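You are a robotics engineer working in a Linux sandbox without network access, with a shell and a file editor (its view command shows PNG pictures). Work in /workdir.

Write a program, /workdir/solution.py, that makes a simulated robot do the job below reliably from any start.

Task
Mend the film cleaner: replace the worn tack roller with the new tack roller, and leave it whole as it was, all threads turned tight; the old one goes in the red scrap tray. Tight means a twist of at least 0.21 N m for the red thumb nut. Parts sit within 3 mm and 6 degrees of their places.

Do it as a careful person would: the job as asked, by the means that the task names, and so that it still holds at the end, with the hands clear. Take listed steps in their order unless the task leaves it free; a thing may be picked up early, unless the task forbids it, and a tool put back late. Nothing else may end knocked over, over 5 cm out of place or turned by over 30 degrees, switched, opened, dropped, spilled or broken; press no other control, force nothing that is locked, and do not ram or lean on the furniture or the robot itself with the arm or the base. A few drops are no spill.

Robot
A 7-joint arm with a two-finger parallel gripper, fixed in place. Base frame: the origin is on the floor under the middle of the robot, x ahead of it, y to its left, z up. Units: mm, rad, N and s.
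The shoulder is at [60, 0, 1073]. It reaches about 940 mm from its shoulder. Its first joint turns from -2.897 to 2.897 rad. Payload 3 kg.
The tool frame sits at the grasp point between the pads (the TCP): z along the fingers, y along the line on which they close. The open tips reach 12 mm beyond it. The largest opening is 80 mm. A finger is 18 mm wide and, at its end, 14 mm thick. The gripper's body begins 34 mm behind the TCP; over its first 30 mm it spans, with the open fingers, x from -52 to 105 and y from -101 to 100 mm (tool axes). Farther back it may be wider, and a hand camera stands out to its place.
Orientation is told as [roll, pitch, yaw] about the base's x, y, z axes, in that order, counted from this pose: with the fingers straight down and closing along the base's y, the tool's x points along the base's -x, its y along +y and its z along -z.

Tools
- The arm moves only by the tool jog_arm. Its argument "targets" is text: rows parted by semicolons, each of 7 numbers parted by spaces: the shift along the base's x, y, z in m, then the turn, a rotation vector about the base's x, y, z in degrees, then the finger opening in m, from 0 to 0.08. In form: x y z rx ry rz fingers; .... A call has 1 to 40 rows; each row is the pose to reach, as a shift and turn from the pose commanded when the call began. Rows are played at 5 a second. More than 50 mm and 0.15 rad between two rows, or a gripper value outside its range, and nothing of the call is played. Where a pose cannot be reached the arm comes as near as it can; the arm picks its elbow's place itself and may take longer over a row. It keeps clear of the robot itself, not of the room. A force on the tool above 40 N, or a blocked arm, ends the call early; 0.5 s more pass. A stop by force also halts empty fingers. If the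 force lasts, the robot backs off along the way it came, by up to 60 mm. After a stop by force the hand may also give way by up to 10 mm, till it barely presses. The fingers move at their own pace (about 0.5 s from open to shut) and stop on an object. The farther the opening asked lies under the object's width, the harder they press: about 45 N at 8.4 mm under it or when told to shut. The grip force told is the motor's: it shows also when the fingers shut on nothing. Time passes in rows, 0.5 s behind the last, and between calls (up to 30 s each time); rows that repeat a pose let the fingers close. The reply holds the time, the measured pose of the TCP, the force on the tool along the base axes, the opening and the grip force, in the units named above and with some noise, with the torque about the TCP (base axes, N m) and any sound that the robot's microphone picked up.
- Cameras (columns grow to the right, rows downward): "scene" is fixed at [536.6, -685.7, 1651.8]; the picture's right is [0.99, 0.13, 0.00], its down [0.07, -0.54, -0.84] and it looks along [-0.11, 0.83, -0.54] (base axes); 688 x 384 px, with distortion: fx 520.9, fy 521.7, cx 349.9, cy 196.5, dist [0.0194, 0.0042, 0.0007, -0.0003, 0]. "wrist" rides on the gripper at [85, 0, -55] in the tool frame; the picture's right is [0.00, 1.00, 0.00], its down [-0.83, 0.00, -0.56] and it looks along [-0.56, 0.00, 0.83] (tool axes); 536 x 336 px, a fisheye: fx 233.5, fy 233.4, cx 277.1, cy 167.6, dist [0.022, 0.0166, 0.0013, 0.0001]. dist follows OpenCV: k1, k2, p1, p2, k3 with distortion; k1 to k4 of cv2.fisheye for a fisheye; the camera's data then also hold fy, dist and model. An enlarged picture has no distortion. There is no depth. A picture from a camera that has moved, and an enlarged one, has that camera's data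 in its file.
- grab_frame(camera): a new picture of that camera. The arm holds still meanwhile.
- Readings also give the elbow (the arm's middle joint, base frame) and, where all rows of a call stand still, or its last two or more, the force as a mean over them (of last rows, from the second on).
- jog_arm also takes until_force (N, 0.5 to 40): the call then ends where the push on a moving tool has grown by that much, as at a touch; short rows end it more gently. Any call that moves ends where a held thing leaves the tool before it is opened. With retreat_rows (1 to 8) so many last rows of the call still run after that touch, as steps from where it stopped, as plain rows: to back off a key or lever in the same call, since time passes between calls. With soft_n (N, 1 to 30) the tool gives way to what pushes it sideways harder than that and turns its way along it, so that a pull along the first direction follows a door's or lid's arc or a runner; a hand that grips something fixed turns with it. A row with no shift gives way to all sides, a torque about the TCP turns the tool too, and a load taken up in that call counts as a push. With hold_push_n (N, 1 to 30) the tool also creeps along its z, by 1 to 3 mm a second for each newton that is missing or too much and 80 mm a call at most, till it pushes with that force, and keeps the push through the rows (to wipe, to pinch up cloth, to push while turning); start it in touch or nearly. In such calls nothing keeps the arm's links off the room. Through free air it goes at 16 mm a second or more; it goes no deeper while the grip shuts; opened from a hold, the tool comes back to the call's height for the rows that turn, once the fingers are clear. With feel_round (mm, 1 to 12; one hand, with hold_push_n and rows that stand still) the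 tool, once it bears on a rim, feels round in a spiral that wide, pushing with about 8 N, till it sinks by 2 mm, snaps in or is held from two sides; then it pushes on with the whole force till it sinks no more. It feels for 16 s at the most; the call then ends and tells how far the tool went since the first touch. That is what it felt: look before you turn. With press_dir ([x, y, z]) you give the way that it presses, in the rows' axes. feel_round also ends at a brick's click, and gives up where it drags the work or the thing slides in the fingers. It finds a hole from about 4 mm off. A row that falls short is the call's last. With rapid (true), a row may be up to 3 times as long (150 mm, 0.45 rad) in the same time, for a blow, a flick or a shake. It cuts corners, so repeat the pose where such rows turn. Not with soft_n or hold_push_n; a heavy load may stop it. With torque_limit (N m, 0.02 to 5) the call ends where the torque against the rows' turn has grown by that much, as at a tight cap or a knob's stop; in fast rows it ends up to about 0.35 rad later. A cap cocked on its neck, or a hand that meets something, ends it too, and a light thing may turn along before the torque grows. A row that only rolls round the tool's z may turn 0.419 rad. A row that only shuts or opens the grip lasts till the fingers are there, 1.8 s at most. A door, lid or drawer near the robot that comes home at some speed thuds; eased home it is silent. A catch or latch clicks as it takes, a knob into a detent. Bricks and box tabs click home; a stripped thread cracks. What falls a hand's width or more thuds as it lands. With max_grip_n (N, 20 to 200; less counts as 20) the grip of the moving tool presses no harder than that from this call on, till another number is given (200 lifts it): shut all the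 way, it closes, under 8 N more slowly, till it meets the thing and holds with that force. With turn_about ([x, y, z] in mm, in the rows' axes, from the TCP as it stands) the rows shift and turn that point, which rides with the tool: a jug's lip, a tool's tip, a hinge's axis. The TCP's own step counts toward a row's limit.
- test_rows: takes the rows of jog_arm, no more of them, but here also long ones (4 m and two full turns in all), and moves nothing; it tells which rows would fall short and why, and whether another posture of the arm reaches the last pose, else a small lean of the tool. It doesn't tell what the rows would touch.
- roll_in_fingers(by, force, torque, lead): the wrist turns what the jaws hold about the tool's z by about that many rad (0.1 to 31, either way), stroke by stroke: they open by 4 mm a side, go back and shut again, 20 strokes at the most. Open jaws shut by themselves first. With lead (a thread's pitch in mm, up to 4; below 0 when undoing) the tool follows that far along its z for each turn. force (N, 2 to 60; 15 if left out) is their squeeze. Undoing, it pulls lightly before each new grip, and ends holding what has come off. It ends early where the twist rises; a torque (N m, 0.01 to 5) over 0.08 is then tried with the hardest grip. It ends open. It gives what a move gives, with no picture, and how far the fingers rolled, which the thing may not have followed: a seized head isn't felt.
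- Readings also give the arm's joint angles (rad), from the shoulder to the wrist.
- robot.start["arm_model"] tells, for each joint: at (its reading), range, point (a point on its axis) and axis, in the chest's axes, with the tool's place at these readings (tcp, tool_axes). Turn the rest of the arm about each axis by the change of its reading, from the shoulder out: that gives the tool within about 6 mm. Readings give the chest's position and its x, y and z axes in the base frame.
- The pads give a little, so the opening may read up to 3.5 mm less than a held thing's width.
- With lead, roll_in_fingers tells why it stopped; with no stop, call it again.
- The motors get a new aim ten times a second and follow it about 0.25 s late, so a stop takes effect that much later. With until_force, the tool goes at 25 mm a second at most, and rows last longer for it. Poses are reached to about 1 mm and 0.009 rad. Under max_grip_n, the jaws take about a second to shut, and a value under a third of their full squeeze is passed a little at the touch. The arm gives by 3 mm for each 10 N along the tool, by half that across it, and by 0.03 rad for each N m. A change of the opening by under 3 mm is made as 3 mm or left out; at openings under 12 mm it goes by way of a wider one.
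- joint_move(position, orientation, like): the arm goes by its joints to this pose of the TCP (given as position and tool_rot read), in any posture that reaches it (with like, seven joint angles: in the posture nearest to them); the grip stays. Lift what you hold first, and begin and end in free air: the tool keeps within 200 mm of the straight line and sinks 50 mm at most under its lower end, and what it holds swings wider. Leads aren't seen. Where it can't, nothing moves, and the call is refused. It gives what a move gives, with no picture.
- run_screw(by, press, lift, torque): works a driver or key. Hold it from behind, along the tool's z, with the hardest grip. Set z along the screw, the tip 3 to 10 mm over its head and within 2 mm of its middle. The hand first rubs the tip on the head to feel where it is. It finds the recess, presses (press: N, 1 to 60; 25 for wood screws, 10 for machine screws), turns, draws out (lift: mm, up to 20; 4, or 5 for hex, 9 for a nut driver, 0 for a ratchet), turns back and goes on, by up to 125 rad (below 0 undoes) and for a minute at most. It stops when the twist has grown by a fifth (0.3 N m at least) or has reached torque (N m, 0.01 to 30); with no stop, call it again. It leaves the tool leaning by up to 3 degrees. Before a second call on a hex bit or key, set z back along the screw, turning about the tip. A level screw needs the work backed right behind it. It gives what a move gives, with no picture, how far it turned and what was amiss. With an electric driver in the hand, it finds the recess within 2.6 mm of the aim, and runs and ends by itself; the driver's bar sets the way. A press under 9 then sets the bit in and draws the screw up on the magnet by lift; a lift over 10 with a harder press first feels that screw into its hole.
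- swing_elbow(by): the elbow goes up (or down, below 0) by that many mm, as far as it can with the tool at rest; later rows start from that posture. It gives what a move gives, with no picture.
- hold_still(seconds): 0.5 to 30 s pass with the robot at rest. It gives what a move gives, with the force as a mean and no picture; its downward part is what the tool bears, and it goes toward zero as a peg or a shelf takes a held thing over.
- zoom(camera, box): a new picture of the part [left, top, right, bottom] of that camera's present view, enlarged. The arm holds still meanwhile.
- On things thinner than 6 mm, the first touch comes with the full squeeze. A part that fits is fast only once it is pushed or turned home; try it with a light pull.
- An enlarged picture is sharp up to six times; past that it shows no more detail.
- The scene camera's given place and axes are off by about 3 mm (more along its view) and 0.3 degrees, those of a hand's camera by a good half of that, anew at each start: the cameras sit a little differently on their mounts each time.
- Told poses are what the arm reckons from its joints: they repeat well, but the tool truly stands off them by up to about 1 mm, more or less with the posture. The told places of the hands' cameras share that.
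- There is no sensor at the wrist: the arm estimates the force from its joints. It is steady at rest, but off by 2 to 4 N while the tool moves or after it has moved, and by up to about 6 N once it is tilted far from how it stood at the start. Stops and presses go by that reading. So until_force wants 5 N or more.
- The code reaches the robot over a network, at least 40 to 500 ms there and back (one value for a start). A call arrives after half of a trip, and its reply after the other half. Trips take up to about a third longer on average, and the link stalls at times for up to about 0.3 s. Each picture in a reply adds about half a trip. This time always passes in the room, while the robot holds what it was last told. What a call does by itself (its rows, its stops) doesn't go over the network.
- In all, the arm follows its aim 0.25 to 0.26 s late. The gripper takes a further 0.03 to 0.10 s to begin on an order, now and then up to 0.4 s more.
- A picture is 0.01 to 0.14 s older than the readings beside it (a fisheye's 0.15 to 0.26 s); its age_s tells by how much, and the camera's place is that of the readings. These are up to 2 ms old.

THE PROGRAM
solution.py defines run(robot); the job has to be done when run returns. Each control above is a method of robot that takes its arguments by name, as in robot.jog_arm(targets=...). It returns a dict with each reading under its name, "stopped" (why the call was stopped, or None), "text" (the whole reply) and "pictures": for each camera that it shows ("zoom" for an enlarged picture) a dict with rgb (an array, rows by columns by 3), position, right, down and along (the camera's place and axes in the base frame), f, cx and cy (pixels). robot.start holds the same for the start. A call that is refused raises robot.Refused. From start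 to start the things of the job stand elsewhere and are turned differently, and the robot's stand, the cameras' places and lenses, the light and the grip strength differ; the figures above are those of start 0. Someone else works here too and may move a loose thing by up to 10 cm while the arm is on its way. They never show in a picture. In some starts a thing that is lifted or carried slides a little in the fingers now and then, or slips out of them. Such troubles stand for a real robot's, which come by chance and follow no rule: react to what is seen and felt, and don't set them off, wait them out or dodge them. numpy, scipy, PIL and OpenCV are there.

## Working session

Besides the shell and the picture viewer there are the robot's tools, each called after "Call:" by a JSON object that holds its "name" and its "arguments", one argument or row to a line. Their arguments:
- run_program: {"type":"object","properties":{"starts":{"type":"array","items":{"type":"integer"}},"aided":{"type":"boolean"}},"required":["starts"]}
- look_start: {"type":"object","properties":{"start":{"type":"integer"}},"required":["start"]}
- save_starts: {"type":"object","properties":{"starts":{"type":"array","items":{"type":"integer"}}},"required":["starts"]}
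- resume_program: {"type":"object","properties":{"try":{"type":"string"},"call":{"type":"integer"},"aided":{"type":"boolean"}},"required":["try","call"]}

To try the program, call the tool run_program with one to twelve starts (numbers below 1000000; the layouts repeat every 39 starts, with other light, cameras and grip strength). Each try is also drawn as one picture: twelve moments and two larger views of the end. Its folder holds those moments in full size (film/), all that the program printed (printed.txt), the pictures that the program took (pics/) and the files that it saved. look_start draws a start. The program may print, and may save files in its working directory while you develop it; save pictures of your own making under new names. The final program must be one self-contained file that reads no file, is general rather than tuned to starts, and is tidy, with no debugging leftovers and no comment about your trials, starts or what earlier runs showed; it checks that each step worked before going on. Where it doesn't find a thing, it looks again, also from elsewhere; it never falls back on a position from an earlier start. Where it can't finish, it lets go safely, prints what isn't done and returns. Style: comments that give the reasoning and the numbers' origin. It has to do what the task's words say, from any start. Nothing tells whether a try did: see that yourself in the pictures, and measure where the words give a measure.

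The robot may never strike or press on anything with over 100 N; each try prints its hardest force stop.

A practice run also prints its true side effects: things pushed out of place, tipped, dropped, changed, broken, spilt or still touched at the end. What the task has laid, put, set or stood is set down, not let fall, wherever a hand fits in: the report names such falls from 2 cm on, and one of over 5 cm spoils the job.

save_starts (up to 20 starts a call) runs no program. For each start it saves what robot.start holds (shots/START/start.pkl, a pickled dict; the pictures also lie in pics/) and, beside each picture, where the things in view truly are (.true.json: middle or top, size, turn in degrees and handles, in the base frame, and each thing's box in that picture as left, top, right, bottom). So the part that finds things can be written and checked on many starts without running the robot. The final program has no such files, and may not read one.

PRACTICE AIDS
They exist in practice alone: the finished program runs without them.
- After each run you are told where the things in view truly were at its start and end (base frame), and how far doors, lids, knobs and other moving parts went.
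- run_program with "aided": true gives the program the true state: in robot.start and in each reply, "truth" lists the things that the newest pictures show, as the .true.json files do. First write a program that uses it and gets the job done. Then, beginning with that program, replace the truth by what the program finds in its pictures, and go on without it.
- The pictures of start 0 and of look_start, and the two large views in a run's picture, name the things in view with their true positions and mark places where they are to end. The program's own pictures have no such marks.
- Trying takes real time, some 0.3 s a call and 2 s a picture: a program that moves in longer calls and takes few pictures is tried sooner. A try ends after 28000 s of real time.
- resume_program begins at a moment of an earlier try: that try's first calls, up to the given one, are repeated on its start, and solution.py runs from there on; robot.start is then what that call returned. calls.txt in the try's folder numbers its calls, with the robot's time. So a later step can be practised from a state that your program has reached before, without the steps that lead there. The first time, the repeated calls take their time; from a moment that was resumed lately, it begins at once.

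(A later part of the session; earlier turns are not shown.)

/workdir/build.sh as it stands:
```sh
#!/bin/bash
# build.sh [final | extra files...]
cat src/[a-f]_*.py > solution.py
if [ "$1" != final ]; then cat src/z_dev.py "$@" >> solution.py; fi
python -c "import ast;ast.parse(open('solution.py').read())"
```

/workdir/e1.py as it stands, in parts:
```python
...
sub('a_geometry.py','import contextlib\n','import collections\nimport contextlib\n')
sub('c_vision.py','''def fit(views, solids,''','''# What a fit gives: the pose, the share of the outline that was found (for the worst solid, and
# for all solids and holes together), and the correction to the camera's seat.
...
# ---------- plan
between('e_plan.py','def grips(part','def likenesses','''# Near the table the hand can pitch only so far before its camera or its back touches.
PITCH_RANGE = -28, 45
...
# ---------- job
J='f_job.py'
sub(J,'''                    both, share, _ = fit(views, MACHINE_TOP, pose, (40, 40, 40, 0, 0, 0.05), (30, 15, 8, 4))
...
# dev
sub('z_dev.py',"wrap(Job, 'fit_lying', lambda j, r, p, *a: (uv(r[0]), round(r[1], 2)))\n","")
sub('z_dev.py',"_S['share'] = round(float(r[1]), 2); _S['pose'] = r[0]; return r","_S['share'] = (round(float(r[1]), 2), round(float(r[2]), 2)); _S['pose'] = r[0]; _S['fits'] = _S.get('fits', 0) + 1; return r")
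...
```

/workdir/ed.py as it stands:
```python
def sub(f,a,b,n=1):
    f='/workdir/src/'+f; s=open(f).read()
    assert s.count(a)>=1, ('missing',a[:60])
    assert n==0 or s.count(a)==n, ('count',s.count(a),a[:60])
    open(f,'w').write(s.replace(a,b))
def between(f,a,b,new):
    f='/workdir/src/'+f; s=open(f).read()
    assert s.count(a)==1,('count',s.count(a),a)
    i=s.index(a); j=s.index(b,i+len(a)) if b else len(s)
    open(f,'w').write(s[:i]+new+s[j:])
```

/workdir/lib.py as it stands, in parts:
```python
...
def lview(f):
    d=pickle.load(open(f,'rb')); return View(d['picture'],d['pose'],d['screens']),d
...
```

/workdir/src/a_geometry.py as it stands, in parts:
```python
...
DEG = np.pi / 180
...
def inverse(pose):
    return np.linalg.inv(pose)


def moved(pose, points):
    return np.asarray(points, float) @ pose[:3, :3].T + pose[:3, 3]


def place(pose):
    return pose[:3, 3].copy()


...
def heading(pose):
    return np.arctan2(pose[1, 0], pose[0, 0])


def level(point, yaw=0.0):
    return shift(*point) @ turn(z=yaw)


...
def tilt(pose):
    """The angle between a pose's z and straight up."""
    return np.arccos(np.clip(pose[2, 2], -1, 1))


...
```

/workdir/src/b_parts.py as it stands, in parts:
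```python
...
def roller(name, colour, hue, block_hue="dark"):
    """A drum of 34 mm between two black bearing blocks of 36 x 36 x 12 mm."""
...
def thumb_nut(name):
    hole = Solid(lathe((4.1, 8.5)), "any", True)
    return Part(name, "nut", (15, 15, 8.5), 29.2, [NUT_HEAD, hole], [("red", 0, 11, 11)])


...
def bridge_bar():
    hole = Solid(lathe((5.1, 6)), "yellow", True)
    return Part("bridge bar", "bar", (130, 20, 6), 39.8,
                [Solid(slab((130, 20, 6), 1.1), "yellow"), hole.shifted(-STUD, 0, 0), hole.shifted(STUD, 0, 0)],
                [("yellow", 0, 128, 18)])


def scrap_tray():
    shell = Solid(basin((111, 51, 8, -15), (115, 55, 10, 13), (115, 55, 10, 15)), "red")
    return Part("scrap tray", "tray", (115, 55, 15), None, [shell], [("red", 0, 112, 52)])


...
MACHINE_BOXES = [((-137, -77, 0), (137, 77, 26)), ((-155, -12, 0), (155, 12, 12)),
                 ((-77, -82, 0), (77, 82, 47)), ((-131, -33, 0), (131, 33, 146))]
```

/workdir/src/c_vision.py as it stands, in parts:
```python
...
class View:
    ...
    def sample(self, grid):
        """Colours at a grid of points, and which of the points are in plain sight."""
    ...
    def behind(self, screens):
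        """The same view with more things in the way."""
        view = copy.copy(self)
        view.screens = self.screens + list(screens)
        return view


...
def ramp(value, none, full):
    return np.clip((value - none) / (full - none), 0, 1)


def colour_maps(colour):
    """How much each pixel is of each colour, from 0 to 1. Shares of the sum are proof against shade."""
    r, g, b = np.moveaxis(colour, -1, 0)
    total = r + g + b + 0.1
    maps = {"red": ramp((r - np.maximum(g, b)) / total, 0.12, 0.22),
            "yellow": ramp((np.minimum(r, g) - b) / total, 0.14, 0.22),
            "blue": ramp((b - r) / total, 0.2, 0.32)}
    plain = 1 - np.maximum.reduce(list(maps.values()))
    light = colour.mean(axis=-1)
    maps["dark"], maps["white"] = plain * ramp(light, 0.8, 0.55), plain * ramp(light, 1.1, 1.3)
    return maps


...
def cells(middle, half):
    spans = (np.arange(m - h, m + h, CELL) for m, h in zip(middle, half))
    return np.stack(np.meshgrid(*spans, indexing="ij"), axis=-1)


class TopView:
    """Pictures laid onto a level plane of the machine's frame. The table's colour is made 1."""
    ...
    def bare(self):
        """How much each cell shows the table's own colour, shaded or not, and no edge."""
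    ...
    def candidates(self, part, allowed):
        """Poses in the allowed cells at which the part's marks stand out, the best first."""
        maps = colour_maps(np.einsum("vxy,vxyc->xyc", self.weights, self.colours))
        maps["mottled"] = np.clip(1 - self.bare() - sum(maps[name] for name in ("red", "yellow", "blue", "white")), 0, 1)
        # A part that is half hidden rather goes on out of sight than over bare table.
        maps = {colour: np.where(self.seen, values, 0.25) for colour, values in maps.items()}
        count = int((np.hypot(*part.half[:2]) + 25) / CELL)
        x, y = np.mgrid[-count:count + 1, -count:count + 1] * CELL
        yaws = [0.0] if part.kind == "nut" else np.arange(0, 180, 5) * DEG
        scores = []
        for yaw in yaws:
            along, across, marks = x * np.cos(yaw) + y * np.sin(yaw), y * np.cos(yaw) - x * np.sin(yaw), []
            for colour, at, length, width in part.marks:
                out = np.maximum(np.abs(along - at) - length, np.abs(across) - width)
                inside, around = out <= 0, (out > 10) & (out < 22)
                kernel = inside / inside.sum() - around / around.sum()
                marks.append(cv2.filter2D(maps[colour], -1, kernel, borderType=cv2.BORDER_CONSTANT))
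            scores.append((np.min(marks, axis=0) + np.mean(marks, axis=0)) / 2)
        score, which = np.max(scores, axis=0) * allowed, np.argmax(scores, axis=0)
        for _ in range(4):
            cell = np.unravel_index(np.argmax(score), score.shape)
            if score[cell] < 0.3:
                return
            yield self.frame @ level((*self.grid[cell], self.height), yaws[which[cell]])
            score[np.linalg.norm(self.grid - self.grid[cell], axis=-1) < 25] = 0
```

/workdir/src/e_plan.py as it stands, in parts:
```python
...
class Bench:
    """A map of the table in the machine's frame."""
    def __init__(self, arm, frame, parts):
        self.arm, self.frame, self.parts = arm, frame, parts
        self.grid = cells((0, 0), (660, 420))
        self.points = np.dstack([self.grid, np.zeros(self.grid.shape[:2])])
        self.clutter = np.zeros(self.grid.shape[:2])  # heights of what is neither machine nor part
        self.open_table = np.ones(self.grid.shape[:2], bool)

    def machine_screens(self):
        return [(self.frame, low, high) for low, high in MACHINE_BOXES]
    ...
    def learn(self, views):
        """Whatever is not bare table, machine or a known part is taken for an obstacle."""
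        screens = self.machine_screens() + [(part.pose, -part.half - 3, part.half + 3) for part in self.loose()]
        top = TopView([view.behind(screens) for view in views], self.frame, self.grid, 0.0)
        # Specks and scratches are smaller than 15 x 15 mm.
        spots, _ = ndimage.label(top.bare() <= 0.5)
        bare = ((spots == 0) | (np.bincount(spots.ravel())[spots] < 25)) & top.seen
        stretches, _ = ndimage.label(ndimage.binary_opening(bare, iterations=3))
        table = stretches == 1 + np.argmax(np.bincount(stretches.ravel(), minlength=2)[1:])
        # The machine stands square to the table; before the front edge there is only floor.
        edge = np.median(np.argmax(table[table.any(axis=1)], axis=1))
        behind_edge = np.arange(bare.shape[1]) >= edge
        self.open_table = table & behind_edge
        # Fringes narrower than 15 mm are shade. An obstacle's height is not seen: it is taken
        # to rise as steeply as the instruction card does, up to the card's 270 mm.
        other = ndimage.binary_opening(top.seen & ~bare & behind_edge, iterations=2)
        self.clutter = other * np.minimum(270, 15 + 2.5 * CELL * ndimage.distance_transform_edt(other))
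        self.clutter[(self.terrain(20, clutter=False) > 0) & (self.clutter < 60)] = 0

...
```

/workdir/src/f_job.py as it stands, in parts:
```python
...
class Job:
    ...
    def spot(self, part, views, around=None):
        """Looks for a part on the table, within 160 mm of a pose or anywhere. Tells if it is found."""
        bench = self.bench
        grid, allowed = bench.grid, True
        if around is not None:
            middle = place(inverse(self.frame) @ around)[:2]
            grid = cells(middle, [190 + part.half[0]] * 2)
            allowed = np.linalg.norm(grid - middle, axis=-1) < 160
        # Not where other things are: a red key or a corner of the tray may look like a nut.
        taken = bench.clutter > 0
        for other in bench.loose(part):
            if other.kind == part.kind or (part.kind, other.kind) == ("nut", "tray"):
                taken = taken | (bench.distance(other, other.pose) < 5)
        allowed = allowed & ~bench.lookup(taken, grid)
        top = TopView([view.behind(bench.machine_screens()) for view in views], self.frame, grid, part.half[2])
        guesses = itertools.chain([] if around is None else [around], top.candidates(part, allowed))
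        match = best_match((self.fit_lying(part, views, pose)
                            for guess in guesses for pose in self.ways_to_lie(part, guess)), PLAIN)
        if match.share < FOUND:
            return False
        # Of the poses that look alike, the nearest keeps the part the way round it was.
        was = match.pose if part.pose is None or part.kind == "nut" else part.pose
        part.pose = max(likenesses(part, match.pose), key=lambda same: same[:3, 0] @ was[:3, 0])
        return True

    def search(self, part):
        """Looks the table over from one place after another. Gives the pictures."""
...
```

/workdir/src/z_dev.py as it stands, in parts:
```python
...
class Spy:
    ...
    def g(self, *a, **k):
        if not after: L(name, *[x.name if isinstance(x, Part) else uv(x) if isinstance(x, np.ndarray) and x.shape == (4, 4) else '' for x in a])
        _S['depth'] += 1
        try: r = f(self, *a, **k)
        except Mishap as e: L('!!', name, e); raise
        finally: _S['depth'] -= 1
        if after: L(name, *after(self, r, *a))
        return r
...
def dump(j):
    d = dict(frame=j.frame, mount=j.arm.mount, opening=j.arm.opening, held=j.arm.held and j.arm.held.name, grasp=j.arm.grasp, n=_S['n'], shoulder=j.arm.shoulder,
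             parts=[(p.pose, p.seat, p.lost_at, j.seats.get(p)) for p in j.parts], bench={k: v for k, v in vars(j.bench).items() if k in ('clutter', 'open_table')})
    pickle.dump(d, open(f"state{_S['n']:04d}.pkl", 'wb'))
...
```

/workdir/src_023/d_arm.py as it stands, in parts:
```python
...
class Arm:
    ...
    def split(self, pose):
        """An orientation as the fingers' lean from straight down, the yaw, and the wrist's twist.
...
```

View /workdir/pics/v.png

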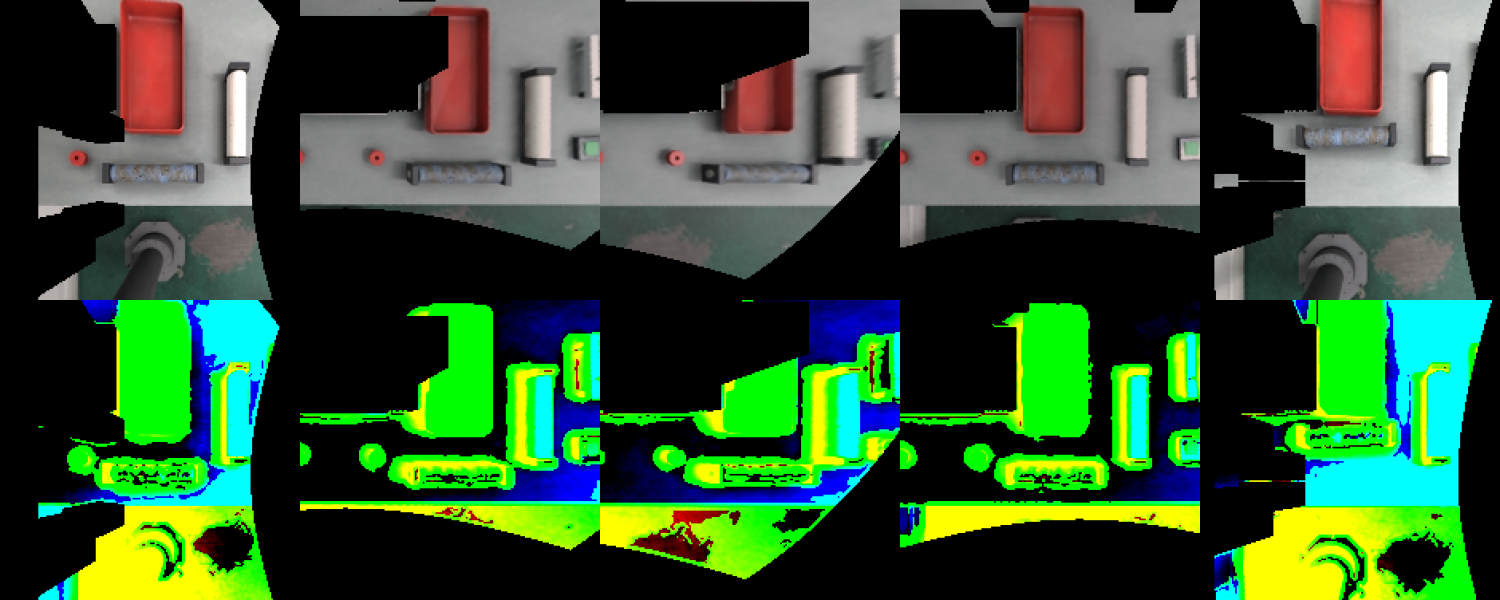

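```bash
cd /workdir && cat > m12.py <<'E'
from lib import *
import time
def mk(n): return {'bridge bar':bridge_bar(),'worn tack roller':roller(n,'mottled','any'),'new tack roller':roller(n,'blue','blue'),'white adhesive roll':roller(n,'white','any'),'scrap tray':scrap_tray()}.get(n,thumb_nut(n))
rng=np.random.default_rng(0); res={}
for run in sorted(glob.glob('runs/02[2-9]_*')+glob.glob('runs/03*')):
  if not os.path.exists(run+'/log.txt'): continue
  for l in open(run+'/log.txt'):
    m=re.match(r'\s*[\d.]+ #(\d+)\s+spot (.*?) (True|False) .*?(T\(.*)',l)
    if not m or not re.search(sys.argv[1],m[2]) or not os.path.exists(f'{run}/v{int(m[1]):04d}.pkl'): continue
    v,d=lview(f'{run}/v{int(m[1]):04d}.pkl'); F=d['frame']; part=mk(m[2])
    T=[list(map(float,t)) for t in re.findall(r'T\((\S+) (\S+) (\S+) y(\S+) t([^)]+)\)',m[4])]; T=[t for t in T if t[2]<25]
    scr=[(F,a,b) for a,b in MACHINE_BOXES]
    if d['held']: h=mk(d['held']).half+2; scr.append((d['tool']@d['grasp'],-h,h))
    v=v.behind(scr)
    T=[t for t in T if v.sample(moved(F@level(t[:3],t[3]*DEG),[[part.half*(1,0,0),-part.half*(1,0,0)]]))[1].all()]
    if not T or int(m[1])<40: continue
    t=T[0]; mid=np.array(t[:2])+rng.uniform(-60,60,2); g=cells(mid,[190+part.half[0]]*2)
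    top=TopView([v],F,g,part.half[2],*([g[...,1]>-260] if len(sys.argv)>2 else []))
    C=[inverse(F)@c for c in top.candidates(part,(np.linalg.norm(g-mid,axis=-1)<160)&(g[...,1]>-260))]
    e=[np.hypot(*(place(c)[:2]-t[:2]))+(part.kind!='nut')*part.half[0]*abs(np.sin(heading(c)-t[3]*DEG)) for c in C]
    k=next((i for i,x in enumerate(e) if x<14),None)
    res.setdefault(m[2].split()[-1] if part.kind=='nut' else m[2],[]).append('-' if k is None else '%d:%.0f'%(k,e[k]))
for k,v in res.items(): print(k,' '.join(v))
E
python m12.py 'roll|bar'
python - <<'E'
from ed import *
sub('c_vision.py','''    plain = 1 - np.maximum.reduce(list(maps.values()))
    light = colour.mean(axis=-1)
    maps["dark"], maps["white"] = plain * ramp(light, 0.8, 0.55), plain * ramp(light, 1.1, 1.3)
    return maps
''','''    # The light is uneven, so dark and white are what stands out within 17 pixels or cells.
    plain, window = 1 - np.maximum.reduce(list(maps.values())), np.ones((17, 17), np.uint8)
    maps["dark"] = plain * ramp(total / cv2.morphologyEx(total, cv2.MORPH_CLOSE, window), 0.85, 0.6)
    maps["white"] = plain * ramp(total / cv2.morphologyEx(total, cv2.MORPH_OPEN, window), 1.1, 1.3)
    # The worn roller is as grey as the table, but has brown and blue patches.
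    tint = (b - r) / total
    patches = cv2.blur(np.abs(tint - cv2.medianBlur(tint, 5)), (5, 5))
    maps["mottled"] = cv2.erode(plain, window[:3, :3]) * ramp(patches, 0.003, 0.009)
    return maps
''')
sub('c_vision.py','''        maps["mottled"] = np.clip(1 - self.bare() - sum(maps[name] for name in ("red", "yellow", "blue", "white")), 0, 1)
''','')
sub('c_vision.py','''        maps = colour_maps(np.einsum("vxy,vxyc->xyc", self.weights, self.colours))
''','''        colour = np.einsum("vxy,vxyc->xyc", self.weights, self.colours)
        maps = colour_maps(np.where(self.seen[..., None], colour, 1).astype(np.float32))
''')
E
python m12.py 'roll|bar'
```

```text
bridge bar 0:7 0:3 0:7 0:6 0:4 0:6 0:5 0:5 0:4 0:2 0:4 0:3 0:3 0:7 0:4 0:5 0:8 0:8 0:7 0:8
white adhesive roll 0:7 0:12 0:6 - 0:6 0:11 0:4 0:13 0:6 0:7 0:12 0:4 0:2 0:4 0:3 0:13 0:7 0:4 0:3 - 0:8 0:5
worn tack roller 0:13 0:6 - 0:5 0:11 0:14 - 0:10 - - 0:14 - - - - - - - - - - - - - - - - 0:14 - 0:14 - 0:10 - - - - - 0:13 - 0:10 - 0:13 0:14 0:13 - - - 0:13 0:12 - - - - - - - - - - - 0:13 0:13 0:10 - 0:14 - - - 0:13 - - - 0:12 - - - 0:14 - 0:12 0:12 0:14 0:13 0:9 - - 0:14 - - - 0:13 - - 0:13 0:10 - 0:12 - - - 0:13 0:12 0:10 - - 0:13 0:13 0:12 - - - - - - 0:10 - - - - - 0:12 - - - - - 0:12 - 0:12 - - - 0:11 - 0:3 0:5 - 0:4 0:11 0:2 0:6 - 0:6 0:6 - 0:5 0:7 - 0:6 0:6 0:5 0:6 - 0:5 - 0:5 - 0:6 1:11 0:8 - 0:7 1:11 0:5 - 0:5 0:11 0:6 - 0:7 1:10 0:7 - 0:4 0:10 0:6 0:12 - 0:6 0:8 - 0:6 0:11 - - - - 1:13 - - - - 0:5 - - - - - -
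new tack roller 0:14 0:9 0:9 0:8 0:5 0:6 0:8
bridge bar 0:7 0:3 0:7 0:6 0:4 0:6 0:5 0:5 0:4 0:2 0:4 0:3 0:3 0:7 0:4 0:5 0:8 0:8 0:7 0:8
white adhesive roll 0:7 0:12 0:6 0:14 0:8 0:11 0:4 0:12 0:8 0:7 0:12 0:3 0:3 0:12 0:11 0:13 0:7 0:2 0:3 - 0:8 1:6
worn tack roller 0:13 0:6 - 0:3 - 0:8 0:7 0:2 0:11 0:7 0:5 0:7 0:6 0:7 0:7 0:4 0:7 0:7 0:8 0:7 0:6 0:13 0:12 0:7 0:12 0:12 0:5 0:6 0:12 0:7 0:6 0:5 0:14 0:7 0:7 0:6 0:14 0:7 0:5 0:4 - 0:5 0:5 0:7 0:6 0:3 - 0:6 0:5 0:4 - 0:6 0:12 - - 0:4 - 0:4 0:6 - 0:8 - 0:4 0:13 0:6 0:6 0:5 0:14 0:5 0:6 0:6 0:13 0:6 0:5 0:3 - 0:6 0:6 0:5 0:8 0:6 0:5 0:6 - 0:3 0:6 0:3 - 0:8 0:6 0:4 0:12 0:6 0:12 - 0:6 0:5 0:6 0:12 0:6 0:5 0:6 - 0:6 0:6 0:5 0:4 0:2 - 0:6 0:3 0:13 0:5 0:6 0:13 0:7 0:5 0:12 0:10 0:5 0:5 - 0:6 0:5 - 0:8 0:6 0:6 0:6 0:11 0:13 0:5 - 0:3 0:5 - 0:4 - 0:2 0:6 - 0:13 0:3 - 0:13 0:7 - 0:3 0:6 0:5 0:3 - 0:3 - 0:3 0:14 0:4 - 0:4 0:13 0:12 - 0:5 0:12 - - 0:6 - - - 0:7 0:14 0:12 - 0:4 0:9 0:14 0:8 0:8 0:14 0:8 0:4 0:5 0:6 0:5 0:12 0:2 0:11 0:4 0:4 0:4 0:5 0:5 0:4 0:5 0:5 1:10 0:5
new tack roller 0:12 0:3 0:4 0:8 0:5 0:5 0:8
```

```bash
cd /workdir && python - <<'E'
from ed import *
sub('c_vision.py','''        maps = {colour: np.where(self.seen, values, 0.25) for colour, values in maps.items()}
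''','''        # Blur makes the score peak where a mark lies in the middle of its patch.
        maps = {name: cv2.GaussianBlur(np.where(self.seen, values, 0.25), (0, 0), 1.5) for name, values in maps.items()}
''')
sub('c_vision.py','''        colour = np.einsum("vxy,vxyc->xyc", self.weights, self.colours)
        maps = colour_maps(np.where(self.seen[..., None], colour, 1).astype(np.float32))
''','''        blend = np.einsum("vxy,vxyc->xyc", self.weights, self.colours)
        maps = colour_maps(np.where(self.seen[..., None], blend, 1).astype(np.float32))
''')
sub('c_vision.py','if score[cell] < 0.3:','if score[cell] < 0.25:')
sub('e_plan.py','''        self.open_table = np.ones(self.grid.shape[:2], bool)
''','''        self.open_table = np.ones(self.grid.shape[:2], bool)
        self.floor = ~self.open_table
''')
sub('e_plan.py','''        behind_edge = np.arange(bare.shape[1]) >= edge
        self.open_table = table & behind_edge
''','''        self.floor[:, :int(edge)] = True
        self.open_table = table & ~self.floor
''')
sub('e_plan.py','~bare & behind_edge','~bare & ~self.floor')
sub('f_job.py','taken = bench.clutter > 0','taken = bench.floor | (bench.clutter > 0)')
sub('z_dev.py',"('clutter', 'open_table')","('clutter', 'open_table', 'floor')")
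E
cat > m13.py <<'E'
from lib import *
import time,types
def mk(n): return {'bridge bar':bridge_bar(),'worn tack roller':roller(n,'mottled','any'),'new tack roller':roller(n,'blue','blue'),'white adhesive roll':roller(n,'white','any'),'scrap tray':scrap_tray()}.get(n,thumb_nut(n))
rng=np.random.default_rng(0); res={}
for run in sorted(glob.glob('runs/'+sys.argv[2])):
  if not os.path.exists(run+'/log.txt'): continue
  cnt={}
  for l in open(run+'/log.txt'):
    m=re.match(r'\s*[\d.]+ #(\d+)\s+spot (.*?) (True|False) .*?(T\(.*)',l)
    if not m or not re.search(sys.argv[1],m[2]) or not os.path.exists(f'{run}/v{int(m[1]):04d}.pkl'): continue
    cnt[m[2]]=cnt.get(m[2],0)+1
    if cnt[m[2]]>9: continue
    v,d=lview(f'{run}/v{int(m[1]):04d}.pkl'); F=d['frame']; part=mk(m[2])
    T=[list(map(float,t)) for t in re.findall(r'T\((\S+) (\S+) (\S+) y(\S+) t([^)]+)\)',m[4])]; T=[t for t in T if t[2]<25]
    if d['held']: h=mk(d['held']).half+2; v=v.behind([(d['tool']@d['grasp'],-h,h)])
    T=[t for t in T if v.behind([(F,a,b) for a,b in MACHINE_BOXES]).sample(moved(F@level(t[:3],t[3]*DEG),[[part.half*(1,0,0),-part.half*(1,0,0)]]))[1].all()]
    if not T or int(m[1])<40: continue
    t=min(T,key=lambda t:np.linalg.norm(t[:3]-place(inverse(F)@v.pose)))
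    j=Job.__new__(Job); j.frame=F; j.tray=part if part.kind=='tray' else None; j.bench=Bench(types.SimpleNamespace(held=None),F,[part]); j.bench.floor=j.bench.grid[...,1]<-260
    t0=time.time(); ok=j.spot(part,[v],F@level((*(np.array(t[:2])+rng.uniform(-60,60,2)),part.half[2]),t[3]*DEG+rng.uniform(-.3,.3)))
    if ok: c=inverse(F)@part.pose; e=np.hypot(*(place(c)[:2]-t[:2]))+(part.kind!='nut')*part.half[0]*abs(np.sin(heading(c)-t[3]*DEG))
    res.setdefault(m[2].split()[-1] if part.kind=='nut' else m[2],[]).append(f'NO({run[5:]}#{m[1]})' if not ok else '%.0f'%e+(f'({run[5:]}#{m[1]})' if e>6 else '')+('T!' if part.kind=='nut' and abs(tilt(c)/DEG-t[4])>20 else ''))
for k,v in res.items(): print(k,' '.join(v))
E
time python m13.py . '02[2-5]*'
```

```text
nut 1 1 0 1 1 1 2 2 1 1 1 1 1 1 1 1 1 1 0 0 0 0 0 0 0 0 1 1 2 0 2 1 1 1 3 2 2 1 1 1 1 1 0 0 1 1 1 1 1 1 0 1 1 1 0 0
bridge bar 1 2 23(022_start27#107) 2 45(022_start52#103) 1 1 1 1 1 1 1 1 1 2 2 3 3 2 2
white adhesive roll 1 4 1 3 1 1 2 3 2 1 2 1 1 1 1 1 1 2 2 1 4 2
scrap tray 1 2 30(022_start47#152) 3 0 1 1 3 2
worn tack roller NO(022_start0#149) NO(022_start0#156) NO(022_start0#159) NO(022_start0#165) NO(022_start0#168) 1 1 1 1 1 1 NO(022_start47#159) 3 NO(022_start47#168) NO(022_start47#171) NO(022_start47#177) NO(022_start47#180) NO(022_start52#159) NO(022_start52#165) NO(022_start52#168) NO(022_start52#178) NO(022_start7#165) NO(022_start7#168) NO(022_start7#174) NO(022_start7#177) NO(022_start7#180) NO(022_start7#186) 1 1 1 3 3 2 1 1 1 1 2 2
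new tack roller 1 0 1 1 1 1 2
real	4m58.670s
user	4m57.863s
sys	0m0.383s
```

```bash
cd /workdir && python - <<'E'
from ed import *
sub('f_job.py','itertools.chain([] if around is None else [around], top.candidates(part, allowed))','itertools.chain(top.candidates(part, allowed), [] if around is None else [around])')
E
python m13.py 'bar|tray' '02[23]*' && timeout 500 python o1.py 0 22 27 31 37 2 17 && ./build.sh
```

```text
bridge bar 1 2 1 2 2 1 1 1 1 1 1 1 1 1 2 2 3 3 2 2
scrap tray 1 2 2 3 0 1 1 3 2
0 sh(57 -637) !!ROUTE0/200 (-210 -75 y0) !!ROUTE0/200 (120 -150 y0) (-105 -180 y0) (300 -120 y180) TRAY[287 31 r0 p-13 y180] !!ROUTE0/288 !!ROUTE0/288 !!ROUTE0/290 !!ROUTE0/290
22 sh(115 -520) !!ROUTE0/200 (-210 -75 y0) !!ROUTE0/200 (15 -165 y0) (-210 -180 y0) (-390 -75 y0) REGRIP (195 -180 y0) TRAY[197 57 r0 p-13 y-89] !!ROUTE0/219 !!ROUTE0/219
27 sh(57 -738) !!ROUTE0/200 (-120 -150 y0) !!ROUTE0/200 (60 -165 y0) (-345 -150 y0) (225 -195 y0) REGRIP (-75 -225 y0) TRAY[207 -55 r0 p-13 y90] !!ROUTE0/213 !!ROUTE0/213 PICK[-259 7 r-0 p12 y-32] (-255 -225 y0)
31 sh(-93 -737) !!ROUTE0/200 (-105 -165 y0) !!ROUTE0/200 (120 -150 y0) (-330 -0 y-90) (300 -120 y0) TRAY[285 39 r25 p-12 y-5] PICK[-208 -60 r0 p-13 y80] (-270 -195 y0)
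37 sh(-85 -670) !!ROUTE0/200 (-120 -150 y0) !!ROUTE0/200 (75 -165 y0) (-345 -180 y0) (255 -195 y0) REGRIP (-465 -90 y0) TRAY[204 60 r0 p0 y-92]
2 sh(108 -738) !!ROUTE0/200 (-120 -150 y0) !!ROUTE0/200 (120 -150 y0) (-345 -180 y0) (0 -210 y0) TRAY[293 29 r0 p-13 y-7] !!ROUTE0/304 !!ROUTE0/246 PICK[-271 -17 r-0 p-13 y97] !!ROUTE0/246 (300 -120 y0) !!ROUTE0/300 !!ROUTE0/300
17 sh(-42 -638) !!ROUTE0/200 (-210 -75 y0) !!ROUTE0/200 (120 -150 y0) (-105 -180 y0) (300 -120 y0) TRAY[287 30 r0 p-13 y180]
```

Call:
{"name": "run_program", "arguments": {
  "starts": [7,27,31,37,2,4,17,23,52,76,26,38],
  "aided": true
}}

```text
start 7: the program ran to its end; ended at 1415 s after 339 calls; force stops 0; side effects: none; picture: runs/026_start7/film.png
truly, at the start (base frame, mm): new tack roller middle [340.0, 808.0, 758.0], turned -167.0 degrees; white adhesive roll middle [541.0, 491.0, 837.0], turned -45.0 degrees; yellow bridge bar middle [541.0, 491.0, 862.0], turned -45.0 degrees; red thumb nut middle [462.0, 571.0, 877.0], turned -45.0 degrees; red thumb nut middle [620.0, 412.0, 877.0], turned -45.0 degrees; worn tack roller middle [541.0, 491.0, 801.0], turned -45.0 degrees; red scrap tray top [767.0, 308.0, 744.0], turned -45.0 degrees
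truly, at the end (base frame, mm): new tack roller middle [541.0, 492.0, 801.0], turned 135.0 degrees; white adhesive roll middle [541.0, 491.0, 837.0], turned -45.0 degrees; yellow bridge bar middle [541.0, 492.0, 862.0], turned -45.0 degrees; red thumb nut middle [462.0, 571.0, 877.0], turned 146.0 degrees; red thumb nut middle [620.0, 412.0, 877.0], turned -22.0 degrees; worn tack roller middle [768.0, 309.0, 762.0], turned -45.0 degrees; red scrap tray top [767.0, 308.0, 744.0], turned -45.0 degrees
Done: take off the left thumb nut.
Done: take off the right thumb nut.
Done: take off the bridge bar.
Done: take off the white adhesive roll.
Done: lay the worn tack roller in the tray.
Done: put in the new tack roller.
Done: put in the white adhesive roll.
Done: put in the bridge bar.
Done: tighten the left thumb nut.
Done: tighten the right thumb nut.

start 27: the program ran to its end; ended at 1650 s after 375 calls; force stops 0; side effects: none; picture: runs/026_start27/film.png
truly, at the start (base frame, mm): new tack roller middle [362.0, 753.0, 758.0], turned 103.0 degrees; white adhesive roll middle [541.0, 562.0, 837.0], turned -45.0 degrees; yellow bridge bar middle [541.0, 562.0, 862.0], turned -45.0 degrees; red thumb nut middle [462.0, 641.0, 877.0], turned -45.0 degrees; red thumb nut middle [620.0, 483.0, 877.0], turned -45.0 degrees; worn tack roller middle [541.0, 562.0, 801.0], turned -45.0 degrees; red scrap tray top [684.0, 412.0, 747.0], turned -135.0 degrees
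truly, at the end (base frame, mm): new tack roller middle [541.0, 562.0, 801.0], turned 135.0 degrees; white adhesive roll middle [541.0, 563.0, 837.0], turned -45.0 degrees; yellow bridge bar middle [541.0, 563.0, 862.0], turned -45.0 degrees; red thumb nut middle [462.0, 641.0, 877.0], turned -37.0 degrees; red thumb nut middle [620.0, 483.0, 877.0], turned 7.0 degrees; worn tack roller middle [681.0, 413.0, 766.0], turned 44.0 degrees; red scrap tray top [684.0, 412.0, 747.0], turned -135.0 degrees; red scrap tray middle [684.0, 412.0, 759.0], turned -135.0 degrees
Done: take off the left thumb nut.
Done: take off the right thumb nut.
Done: take off the bridge bar.
Done: take off the white adhesive roll.
Done: lay the worn tack roller in the tray.
Done: put in the new tack roller.
Done: put in the white adhesive roll.
Done: put in the bridge bar.
Done: tighten the left thumb nut.
Done: tighten the right thumb nut.

start 31: the program ran to its end; ended at 1634 s after 434 calls; force stops 0; side effects: none; picture: runs/026_start31/film.png
truly, at the start (base frame, mm): new tack roller middle [478.0, 575.0, 758.0], turned -145.0 degrees; white adhesive roll middle [647.0, 456.0, 837.0], turned -45.0 degrees; yellow bridge bar middle [647.0, 456.0, 862.0], turned -45.0 degrees; red thumb nut middle [568.0, 535.0, 877.0], turned -45.0 degrees; red thumb nut middle [726.0, 377.0, 877.0], turned -45.0 degrees; worn tack roller middle [647.0, 456.0, 801.0], turned -45.0 degrees; red scrap tray top [873.0, 272.0, 744.0], turned -45.0 degrees
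truly, at the end (base frame, mm): new tack roller middle [646.0, 456.0, 801.0], turned 135.0 degrees; white adhesive roll middle [647.0, 456.0, 837.0], turned -45.0 degrees; yellow bridge bar middle [647.0, 457.0, 862.0], turned -45.0 degrees; red thumb nut middle [568.0, 535.0, 877.0], turned -9.0 degrees; red thumb nut middle [726.0, 377.0, 877.0], turned 6.0 degrees; worn tack roller middle [875.0, 273.0, 762.0], turned -45.0 degrees; red scrap tray top [872.0, 271.0, 744.0], turned -45.0 degrees
Done: take off the left thumb nut.
Done: take off the right thumb nut.
Done: take off the bridge bar.
Done: take off the white adhesive roll.
Done: lay the worn tack roller in the tray.
Done: put in the new tack roller.
Trying again: the white adhesive roll is not in the fingers.
Done: put in the white adhesive roll.
Done: put in the bridge bar.
Done: tighten the left thumb nut.
Done: tighten the right thumb nut.

start 37: the program ran to its end; ended at 1553 s after 428 calls; force stops 0; side effects: none; picture: runs/026_start37/film.png
truly, at the start (base frame, mm): new tack roller middle [723.0, 249.0, 758.0], turned -139.0 degrees; white adhesive roll middle [730.0, -85.0, 837.0], turned -90.0 degrees; yellow bridge bar middle [730.0, -85.0, 862.0], turned -90.0 degrees; red thumb nut middle [730.0, 27.0, 877.0], turned -90.0 degrees; red thumb nut middle [730.0, -197.0, 877.0], turned -90.0 degrees; worn tack roller middle [730.0, -85.0, 801.0], turned -90.0 degrees; red scrap tray top [740.0, -287.0, 748.0], turned 178.0 degrees
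truly, at the end (base frame, mm): new tack roller middle [730.0, -84.0, 801.0], turned 90.0 degrees; white adhesive roll middle [730.0, -85.0, 837.0], turned -90.0 degrees; yellow bridge bar middle [730.0, -85.0, 862.0], turned -90.0 degrees; red thumb nut middle [730.0, 27.0, 877.0], turned -42.0 degrees; red thumb nut middle [730.0, -197.0, 877.0], turned -49.0 degrees; worn tack roller middle [740.0, -285.0, 766.0], turned 178.0 degrees; red scrap tray top [739.0, -287.0, 748.0], turned 178.0 degrees; red scrap tray middle [739.0, -288.0, 759.0], turned 178.0 degrees
Done: take off the left thumb nut.
Done: take off the right thumb nut.
Done: take off the bridge bar.
Done: take off the white adhesive roll.
Done: lay the worn tack roller in the tray.
Done: put in the new tack roller.
Done: put in the white adhesive roll.
Trying again: the bridge bar is not in the fingers.
Done: put in the bridge bar.
Done: tighten the left thumb nut.
Done: tighten the right thumb nut.

start 2: the program ran to its end; ended at 1400 s after 329 calls; force stops 0; side effects: none; picture: runs/026_start2/film.png
truly, at the start (base frame, mm): new tack roller middle [318.0, 797.0, 758.0], turned -128.0 degrees; white adhesive roll middle [506.0, 598.0, 837.0], turned -45.0 degrees; yellow bridge bar middle [506.0, 598.0, 862.0], turned -45.0 degrees; red thumb nut middle [426.0, 677.0, 877.0], turned -45.0 degrees; red thumb nut middle [585.0, 518.0, 877.0], turned -45.0 degrees; worn tack roller middle [506.0, 598.0, 801.0], turned -45.0 degrees; red scrap tray top [732.0, 414.0, 744.0], turned -45.0 degrees
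truly, at the end (base frame, mm): new tack roller middle [505.0, 598.0, 801.0], turned 135.0 degrees; white adhesive roll middle [506.0, 597.0, 837.0], turned -45.0 degrees; yellow bridge bar middle [506.0, 598.0, 862.0], turned -45.0 degrees; red thumb nut middle [426.0, 677.0, 877.0], turned -39.0 degrees; red thumb nut middle [585.0, 518.0, 877.0], turned -23.0 degrees; worn tack roller middle [733.0, 414.0, 762.0], turned -45.0 degrees; red scrap tray top [732.0, 414.0, 744.0], turned -45.0 degrees
Done: take off the left thumb nut.
Done: take off the right thumb nut.
Done: take off the bridge bar.
Done: take off the white adhesive roll.
Done: lay the worn tack roller in the tray.
Done: put in the new tack roller.
Done: put in the white adhesive roll.
Done: put in the bridge bar.
Done: tighten the left thumb nut.
Done: tighten the right thumb nut.

start 4: the program ran to its end; ended at 1485 s after 343 calls; force stops 0; side effects: none; picture: runs/026_start4/film.png
truly, at the start (base frame, mm): new tack roller middle [364.0, 534.0, 758.0], turned -89.0 degrees; white adhesive roll middle [576.0, 456.0, 837.0], turned -45.0 degrees; yellow bridge bar middle [576.0, 456.0, 862.0], turned -45.0 degrees; red thumb nut middle [497.0, 535.0, 877.0], turned -45.0 degrees; red thumb nut middle [655.0, 377.0, 877.0], turned -45.0 degrees; worn tack roller middle [576.0, 456.0, 801.0], turned -45.0 degrees; red scrap tray top [803.0, 272.0, 744.0], turned -45.0 degrees
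truly, at the end (base frame, mm): new tack roller middle [576.0, 456.0, 801.0], turned 135.0 degrees; white adhesive roll middle [576.0, 457.0, 837.0], turned -45.0 degrees; yellow bridge bar middle [576.0, 456.0, 862.0], turned -45.0 degrees; red thumb nut middle [497.0, 535.0, 877.0], turned -7.0 degrees; red thumb nut middle [655.0, 377.0, 877.0], turned -7.0 degrees; worn tack roller middle [803.0, 272.0, 762.0], turned -45.0 degrees; red scrap tray top [803.0, 273.0, 744.0], turned -45.0 degrees
Done: take off the left thumb nut.
Done: take off the right thumb nut.
Done: take off the bridge bar.
Done: take off the white adhesive roll.
Done: lay the worn tack roller in the tray.
Done: put in the new tack roller.
Done: put in the white adhesive roll.
Done: put in the bridge bar.
Done: tighten the left thumb nut.
Done: tighten the right thumb nut.

start 17: the program ran to its end; ended at 1530 s after 335 calls; force stops 0; side effects: none; picture: runs/026_start17/film.png
truly, at the start (base frame, mm): new tack roller middle [456.0, 666.0, 758.0], turned -29.0 degrees; white adhesive roll middle [541.0, 421.0, 837.0], turned -45.0 degrees; yellow bridge bar middle [541.0, 421.0, 862.0], turned -45.0 degrees; red thumb nut middle [462.0, 500.0, 877.0], turned -45.0 degrees; red thumb nut middle [620.0, 342.0, 877.0], turned -45.0 degrees; worn tack roller middle [541.0, 421.0, 801.0], turned -45.0 degrees; red scrap tray top [767.0, 237.0, 744.0], turned -45.0 degrees
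truly, at the end (base frame, mm): new tack roller middle [540.0, 421.0, 801.0], turned -45.0 degrees; white adhesive roll middle [541.0, 421.0, 837.0], turned -45.0 degrees; yellow bridge bar middle [541.0, 421.0, 862.0], turned -45.0 degrees; red thumb nut middle [462.0, 500.0, 877.0], turned -35.0 degrees; red thumb nut middle [620.0, 342.0, 877.0], turned -7.0 degrees; worn tack roller middle [768.0, 237.0, 762.0], turned -52.0 degrees; red scrap tray top [768.0, 237.0, 744.0], turned -45.0 degrees
Done: take off the left thumb nut.
Done: take off the right thumb nut.
Done: take off the bridge bar.
Done: take off the white adhesive roll.
Done: lay the worn tack roller in the tray.
Done: put in the new tack roller.
Done: put in the white adhesive roll.
Done: put in the bridge bar.
Done: tighten the left thumb nut.
Done: tighten the right thumb nut.

start 23: the program ran to its end; ended at 1486 s after 337 calls; force stops 0; side effects: none; picture: runs/026_start23/film.png
truly, at the start (base frame, mm): new tack roller middle [766.0, 81.0, 758.0], turned -96.0 degrees; white adhesive roll middle [630.0, -85.0, 837.0], turned -90.0 degrees; yellow bridge bar middle [630.0, -85.0, 862.0], turned -90.0 degrees; red thumb nut middle [630.0, 27.0, 877.0], turned -90.0 degrees; red thumb nut middle [630.0, -197.0, 877.0], turned -90.0 degrees; worn tack roller middle [630.0, -85.0, 801.0], turned -90.0 degrees; red scrap tray top [660.0, -375.0, 744.0], turned -90.0 degrees
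truly, at the end (base frame, mm): new tack roller middle [630.0, -85.0, 801.0], turned -90.0 degrees; white adhesive roll middle [630.0, -85.0, 837.0], turned -90.0 degrees; yellow bridge bar middle [630.0, -85.0, 862.0], turned -90.0 degrees; red thumb nut middle [630.0, 27.0, 877.0], turned 112.0 degrees; red thumb nut middle [630.0, -197.0, 877.0], turned 159.0 degrees; worn tack roller middle [660.0, -376.0, 762.0], turned -90.0 degrees; red scrap tray top [661.0, -375.0, 744.0], turned -90.0 degrees
Done: take off the left thumb nut.
Done: take off the right thumb nut.
Done: take off the bridge bar.
Done: take off the white adhesive roll.
Done: lay the worn tack roller in the tray.
Done: put in the new tack roller.
Done: put in the white adhesive roll.
Done: put in the bridge bar.
Done: tighten the left thumb nut.
Done: tighten the right thumb nut.

start 52: the program ran to its end; ended at 1403 s after 322 calls; force stops 0; side effects: none; picture: runs/026_start52/film.png
truly, at the start (base frame, mm): new tack roller middle [177.0, 604.0, 758.0], turned -40.0 degrees; white adhesive roll middle [470.0, 491.0, 837.0], turned -45.0 degrees; yellow bridge bar middle [470.0, 491.0, 862.0], turned -45.0 degrees; red thumb nut middle [391.0, 571.0, 877.0], turned -45.0 degrees; red thumb nut middle [549.0, 412.0, 877.0], turned -45.0 degrees; worn tack roller middle [470.0, 491.0, 801.0], turned -45.0 degrees; red scrap tray top [697.0, 308.0, 744.0], turned -45.0 degrees
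truly, at the end (base frame, mm): new tack roller middle [470.0, 492.0, 801.0], turned -45.0 degrees; white adhesive roll middle [469.0, 492.0, 837.0], turned -45.0 degrees; yellow bridge bar middle [470.0, 492.0, 862.0], turned -45.0 degrees; red thumb nut middle [391.0, 571.0, 877.0], turned -49.0 degrees; red thumb nut middle [549.0, 412.0, 877.0], turned -29.0 degrees; worn tack roller middle [697.0, 309.0, 762.0], turned -45.0 degrees; red scrap tray top [697.0, 308.0, 744.0], turned -45.0 degrees
Done: take off the left thumb nut.
Done: take off the right thumb nut.
Done: take off the bridge bar.
Done: take off the white adhesive roll.
Done: lay the worn tack roller in the tray.
Done: put in the new tack roller.
Done: put in the white adhesive roll.
Done: put in the bridge bar.
Done: tighten the left thumb nut.
Done: tighten the right thumb nut.

start 76: the program ran to its end; ended at 1485 s after 360 calls; force stops 0; side effects: none; picture: runs/026_start76/film.png
truly, at the start (base frame, mm): new tack roller middle [723.0, 249.0, 758.0], turned -139.0 degrees; white adhesive roll middle [730.0, -85.0, 837.0], turned -90.0 degrees; yellow bridge bar middle [730.0, -85.0, 862.0], turned -90.0 degrees; red thumb nut middle [730.0, 27.0, 877.0], turned -90.0 degrees; red thumb nut middle [730.0, -197.0, 877.0], turned -90.0 degrees; worn tack roller middle [730.0, -85.0, 801.0], turned -90.0 degrees; red scrap tray top [740.0, -287.0, 748.0], turned 178.0 degrees
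truly, at the end (base frame, mm): new tack roller middle [730.0, -85.0, 801.0], turned 90.0 degrees; white adhesive roll middle [730.0, -85.0, 837.0], turned -90.0 degrees; yellow bridge bar middle [730.0, -85.0, 862.0], turned -90.0 degrees; red thumb nut middle [730.0, 27.0, 877.0], turned -69.0 degrees; red thumb nut middle [730.0, -197.0, 877.0], turned -42.0 degrees; worn tack roller middle [740.0, -286.0, 766.0], turned 177.0 degrees; red scrap tray top [740.0, -287.0, 748.0], turned 178.0 degrees; red scrap tray middle [740.0, -288.0, 759.0], turned 178.0 degrees
Done: take off the left thumb nut.
Done: take off the right thumb nut.
Done: take off the bridge bar.
Done: take off the white adhesive roll.
Done: lay the worn tack roller in the tray.
Done: put in the new tack roller.
Done: put in the white adhesive roll.
Done: put in the bridge bar.
Done: tighten the left thumb nut.
Done: tighten the right thumb nut.

start 26: the program ran to its end; ended at 1399 s after 367 calls; force stops 0; side effects: none; picture: runs/026_start26/film.png
truly, at the start (base frame, mm): new tack roller middle [484.0, 622.0, 758.0], turned 16.0 degrees; white adhesive roll middle [541.0, 279.0, 837.0], turned -45.0 degrees; yellow bridge bar middle [541.0, 279.0, 862.0], turned -45.0 degrees; red thumb nut middle [462.0, 358.0, 877.0], turned -45.0 degrees; red thumb nut middle [620.0, 200.0, 877.0], turned -45.0 degrees; worn tack roller middle [541.0, 279.0, 801.0], turned -45.0 degrees; red scrap tray top [767.0, 95.0, 744.0], turned -45.0 degrees
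truly, at the end (base frame, mm): new tack roller middle [541.0, 280.0, 801.0], turned 135.0 degrees; white adhesive roll middle [541.0, 279.0, 837.0], turned 135.0 degrees; yellow bridge bar middle [541.0, 280.0, 862.0], turned -45.0 degrees; red thumb nut middle [462.0, 358.0, 877.0], turned -14.0 degrees; red thumb nut middle [620.0, 200.0, 877.0], turned -164.0 degrees; worn tack roller middle [768.0, 96.0, 762.0], turned 135.0 degrees; red scrap tray top [768.0, 95.0, 744.0], turned -45.0 degrees
Done: take off the left thumb nut.
Done: take off the right thumb nut.
Done: take off the bridge bar.
Trying again: the white adhesive roll is not in the fingers.
Done: take off the white adhesive roll.
Done: lay the worn tack roller in the tray.
Done: put in the new tack roller.
Done: put in the white adhesive roll.
Done: put in the bridge bar.
Done: tighten the left thumb nut.
Done: tighten the right thumb nut.

start 38: the program ran to its end; ended at 1403 s after 311 calls; force stops 0; side effects: none; picture: runs/026_start38/film.png
truly, at the start (base frame, mm): new tack roller middle [263.0, 662.0, 758.0], turned -122.0 degrees; white adhesive roll middle [506.0, 598.0, 837.0], turned -45.0 degrees; yellow bridge bar middle [506.0, 598.0, 862.0], turned -45.0 degrees; red thumb nut middle [426.0, 677.0, 877.0], turned -45.0 degrees; red thumb nut middle [585.0, 518.0, 877.0], turned -45.0 degrees; worn tack roller middle [506.0, 598.0, 801.0], turned -45.0 degrees; red scrap tray top [732.0, 414.0, 744.0], turned -45.0 degrees
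truly, at the end (base frame, mm): new tack roller middle [506.0, 597.0, 801.0], turned -45.0 degrees; white adhesive roll middle [506.0, 598.0, 837.0], turned -45.0 degrees; yellow bridge bar middle [506.0, 598.0, 862.0], turned -45.0 degrees; red thumb nut middle [426.0, 677.0, 877.0], turned -40.0 degrees; red thumb nut middle [585.0, 518.0, 877.0], turned -21.0 degrees; worn tack roller middle [733.0, 412.0, 762.0], turned -38.0 degrees; red scrap tray top [732.0, 414.0, 744.0], turned -45.0 degrees
Done: take off the left thumb nut.
Done: take off the right thumb nut.
Done: take off the bridge bar.
Done: take off the white adhesive roll.
Done: lay the worn tack roller in the tray.
Done: put in the new tack roller.
Done: put in the white adhesive roll.
Done: put in the bridge bar.
Done: tighten the left thumb nut.
Done: tighten the right thumb nut.
```

```bash
cd /workdir && python - <<'E'
import glob,re
for r in sorted(glob.glob('runs/026_*')):
    out=[];on=False
    for l in open(r+'/log.txt'):
        if ' tighten ' in l: out.append('|'); 
        m=re.search(r"roll_in_fingers \{'by': (\d+).*?\} (.*?) \[.*?\] \[.*?\] \S+ (\S+) z (\S+)",l)
        if m: out.append('%.1f%s'%(float(m[3]),'*' if 'twist' in m[2] else ('?'+m[2] if m[2].strip() else '')))
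        m=re.search(r"seated \w+ thumb nut (\w+) \(\S+ \S+ (\S+)\|.*?\) \((\S+),",l)
        if m: out.append('z%s/%s'%(m[2],m[3]))
    print(r[9:],' '.join(out))
E
grep -h "end; real" runs/026_*/log.txt | awk '{printf "%s ", $5}'; grep -c -E "slide_in False|slip_over False" runs/026_*/log.txt | tr '\n' ' '
```

```text
start17 | 18.7 15.7 15.7 15.7 7.4* 0.0* z136.5/0.99 | 18.7 15.7 4.9* 0.0* z136.4/1.0
start2 | 18.3 15.7 3.6* 0.0* z136.4/0.99 | 18.3 15.7 4.1* 0.0* z135.8/1.0
start23 | 18.3 15.7 4.7* 0.0* z136.5/0.96 | 18.9 15.7 10.5* 0.0* z136.4/0.99
start26 | 18.3 15.7 4.9* 0.0* z136.4/0.97 | 18.9 15.7 3.2* 0.0* z136.7/0.99
start27 | 18.3 15.7 3.6* 0.0* z136.5/0.99 | 18.3 15.7 15.0* 0.0* z136.7/0.99
start31 | 18.3 15.7 4.7* 0.0* z137.3/0.96 | 18.3 15.7 3.6* 0.0* z136.8/0.99
start37 | 18.7 15.7 10.4 3.7* 0.0* z136.4/0.96 | 18.7 15.5 4.0* 0.0* z136.3/1.0
start38 | 18.3 15.7 3.6* 0.0* z136.2/0.96 | 18.3 15.7 3.6* 0.0* z136.1/0.97
start4 | 18.7 15.7 3.8* 0.0* z136.7/0.97 | 18.5 15.7 15.7 7.9 0.0* 0.0* z136.5/0.99
start52 | 18.7 15.7 3.2* 1.1* z136.7/0.94 | 18.7 15.7 3.6* 0.0* z136.3/1.0
start7 | 18.7 15.5 3.6* 0.0* z136.6/0.99 | 18.7 15.7 3.6* 0.0* z136.5/0.93
start76 | 18.7 15.7 3.2* 0.0* z136.7/0.93 | 18.7 15.7 3.6* 0.0* z136.4/1.0
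1115 1023 1067 1018 1168 1181 1119 983 1080 994 1017 1060 runs/026_start17/log.txt:0 runs/026_start2/log.txt:0 runs/026_start23/log.txt:0 runs/026_start26/log.txt:0 runs/026_start27/log.txt:0 runs/026_start31/log.txt:0 runs/026_start37/log.txt:0 runs/026_start38/log.txt:0 runs/026_start4/log.txt:0 runs/026_start52/log.txt:0 runs/026_start7/log.txt:0 runs/026_start76/log.txt:0 
```

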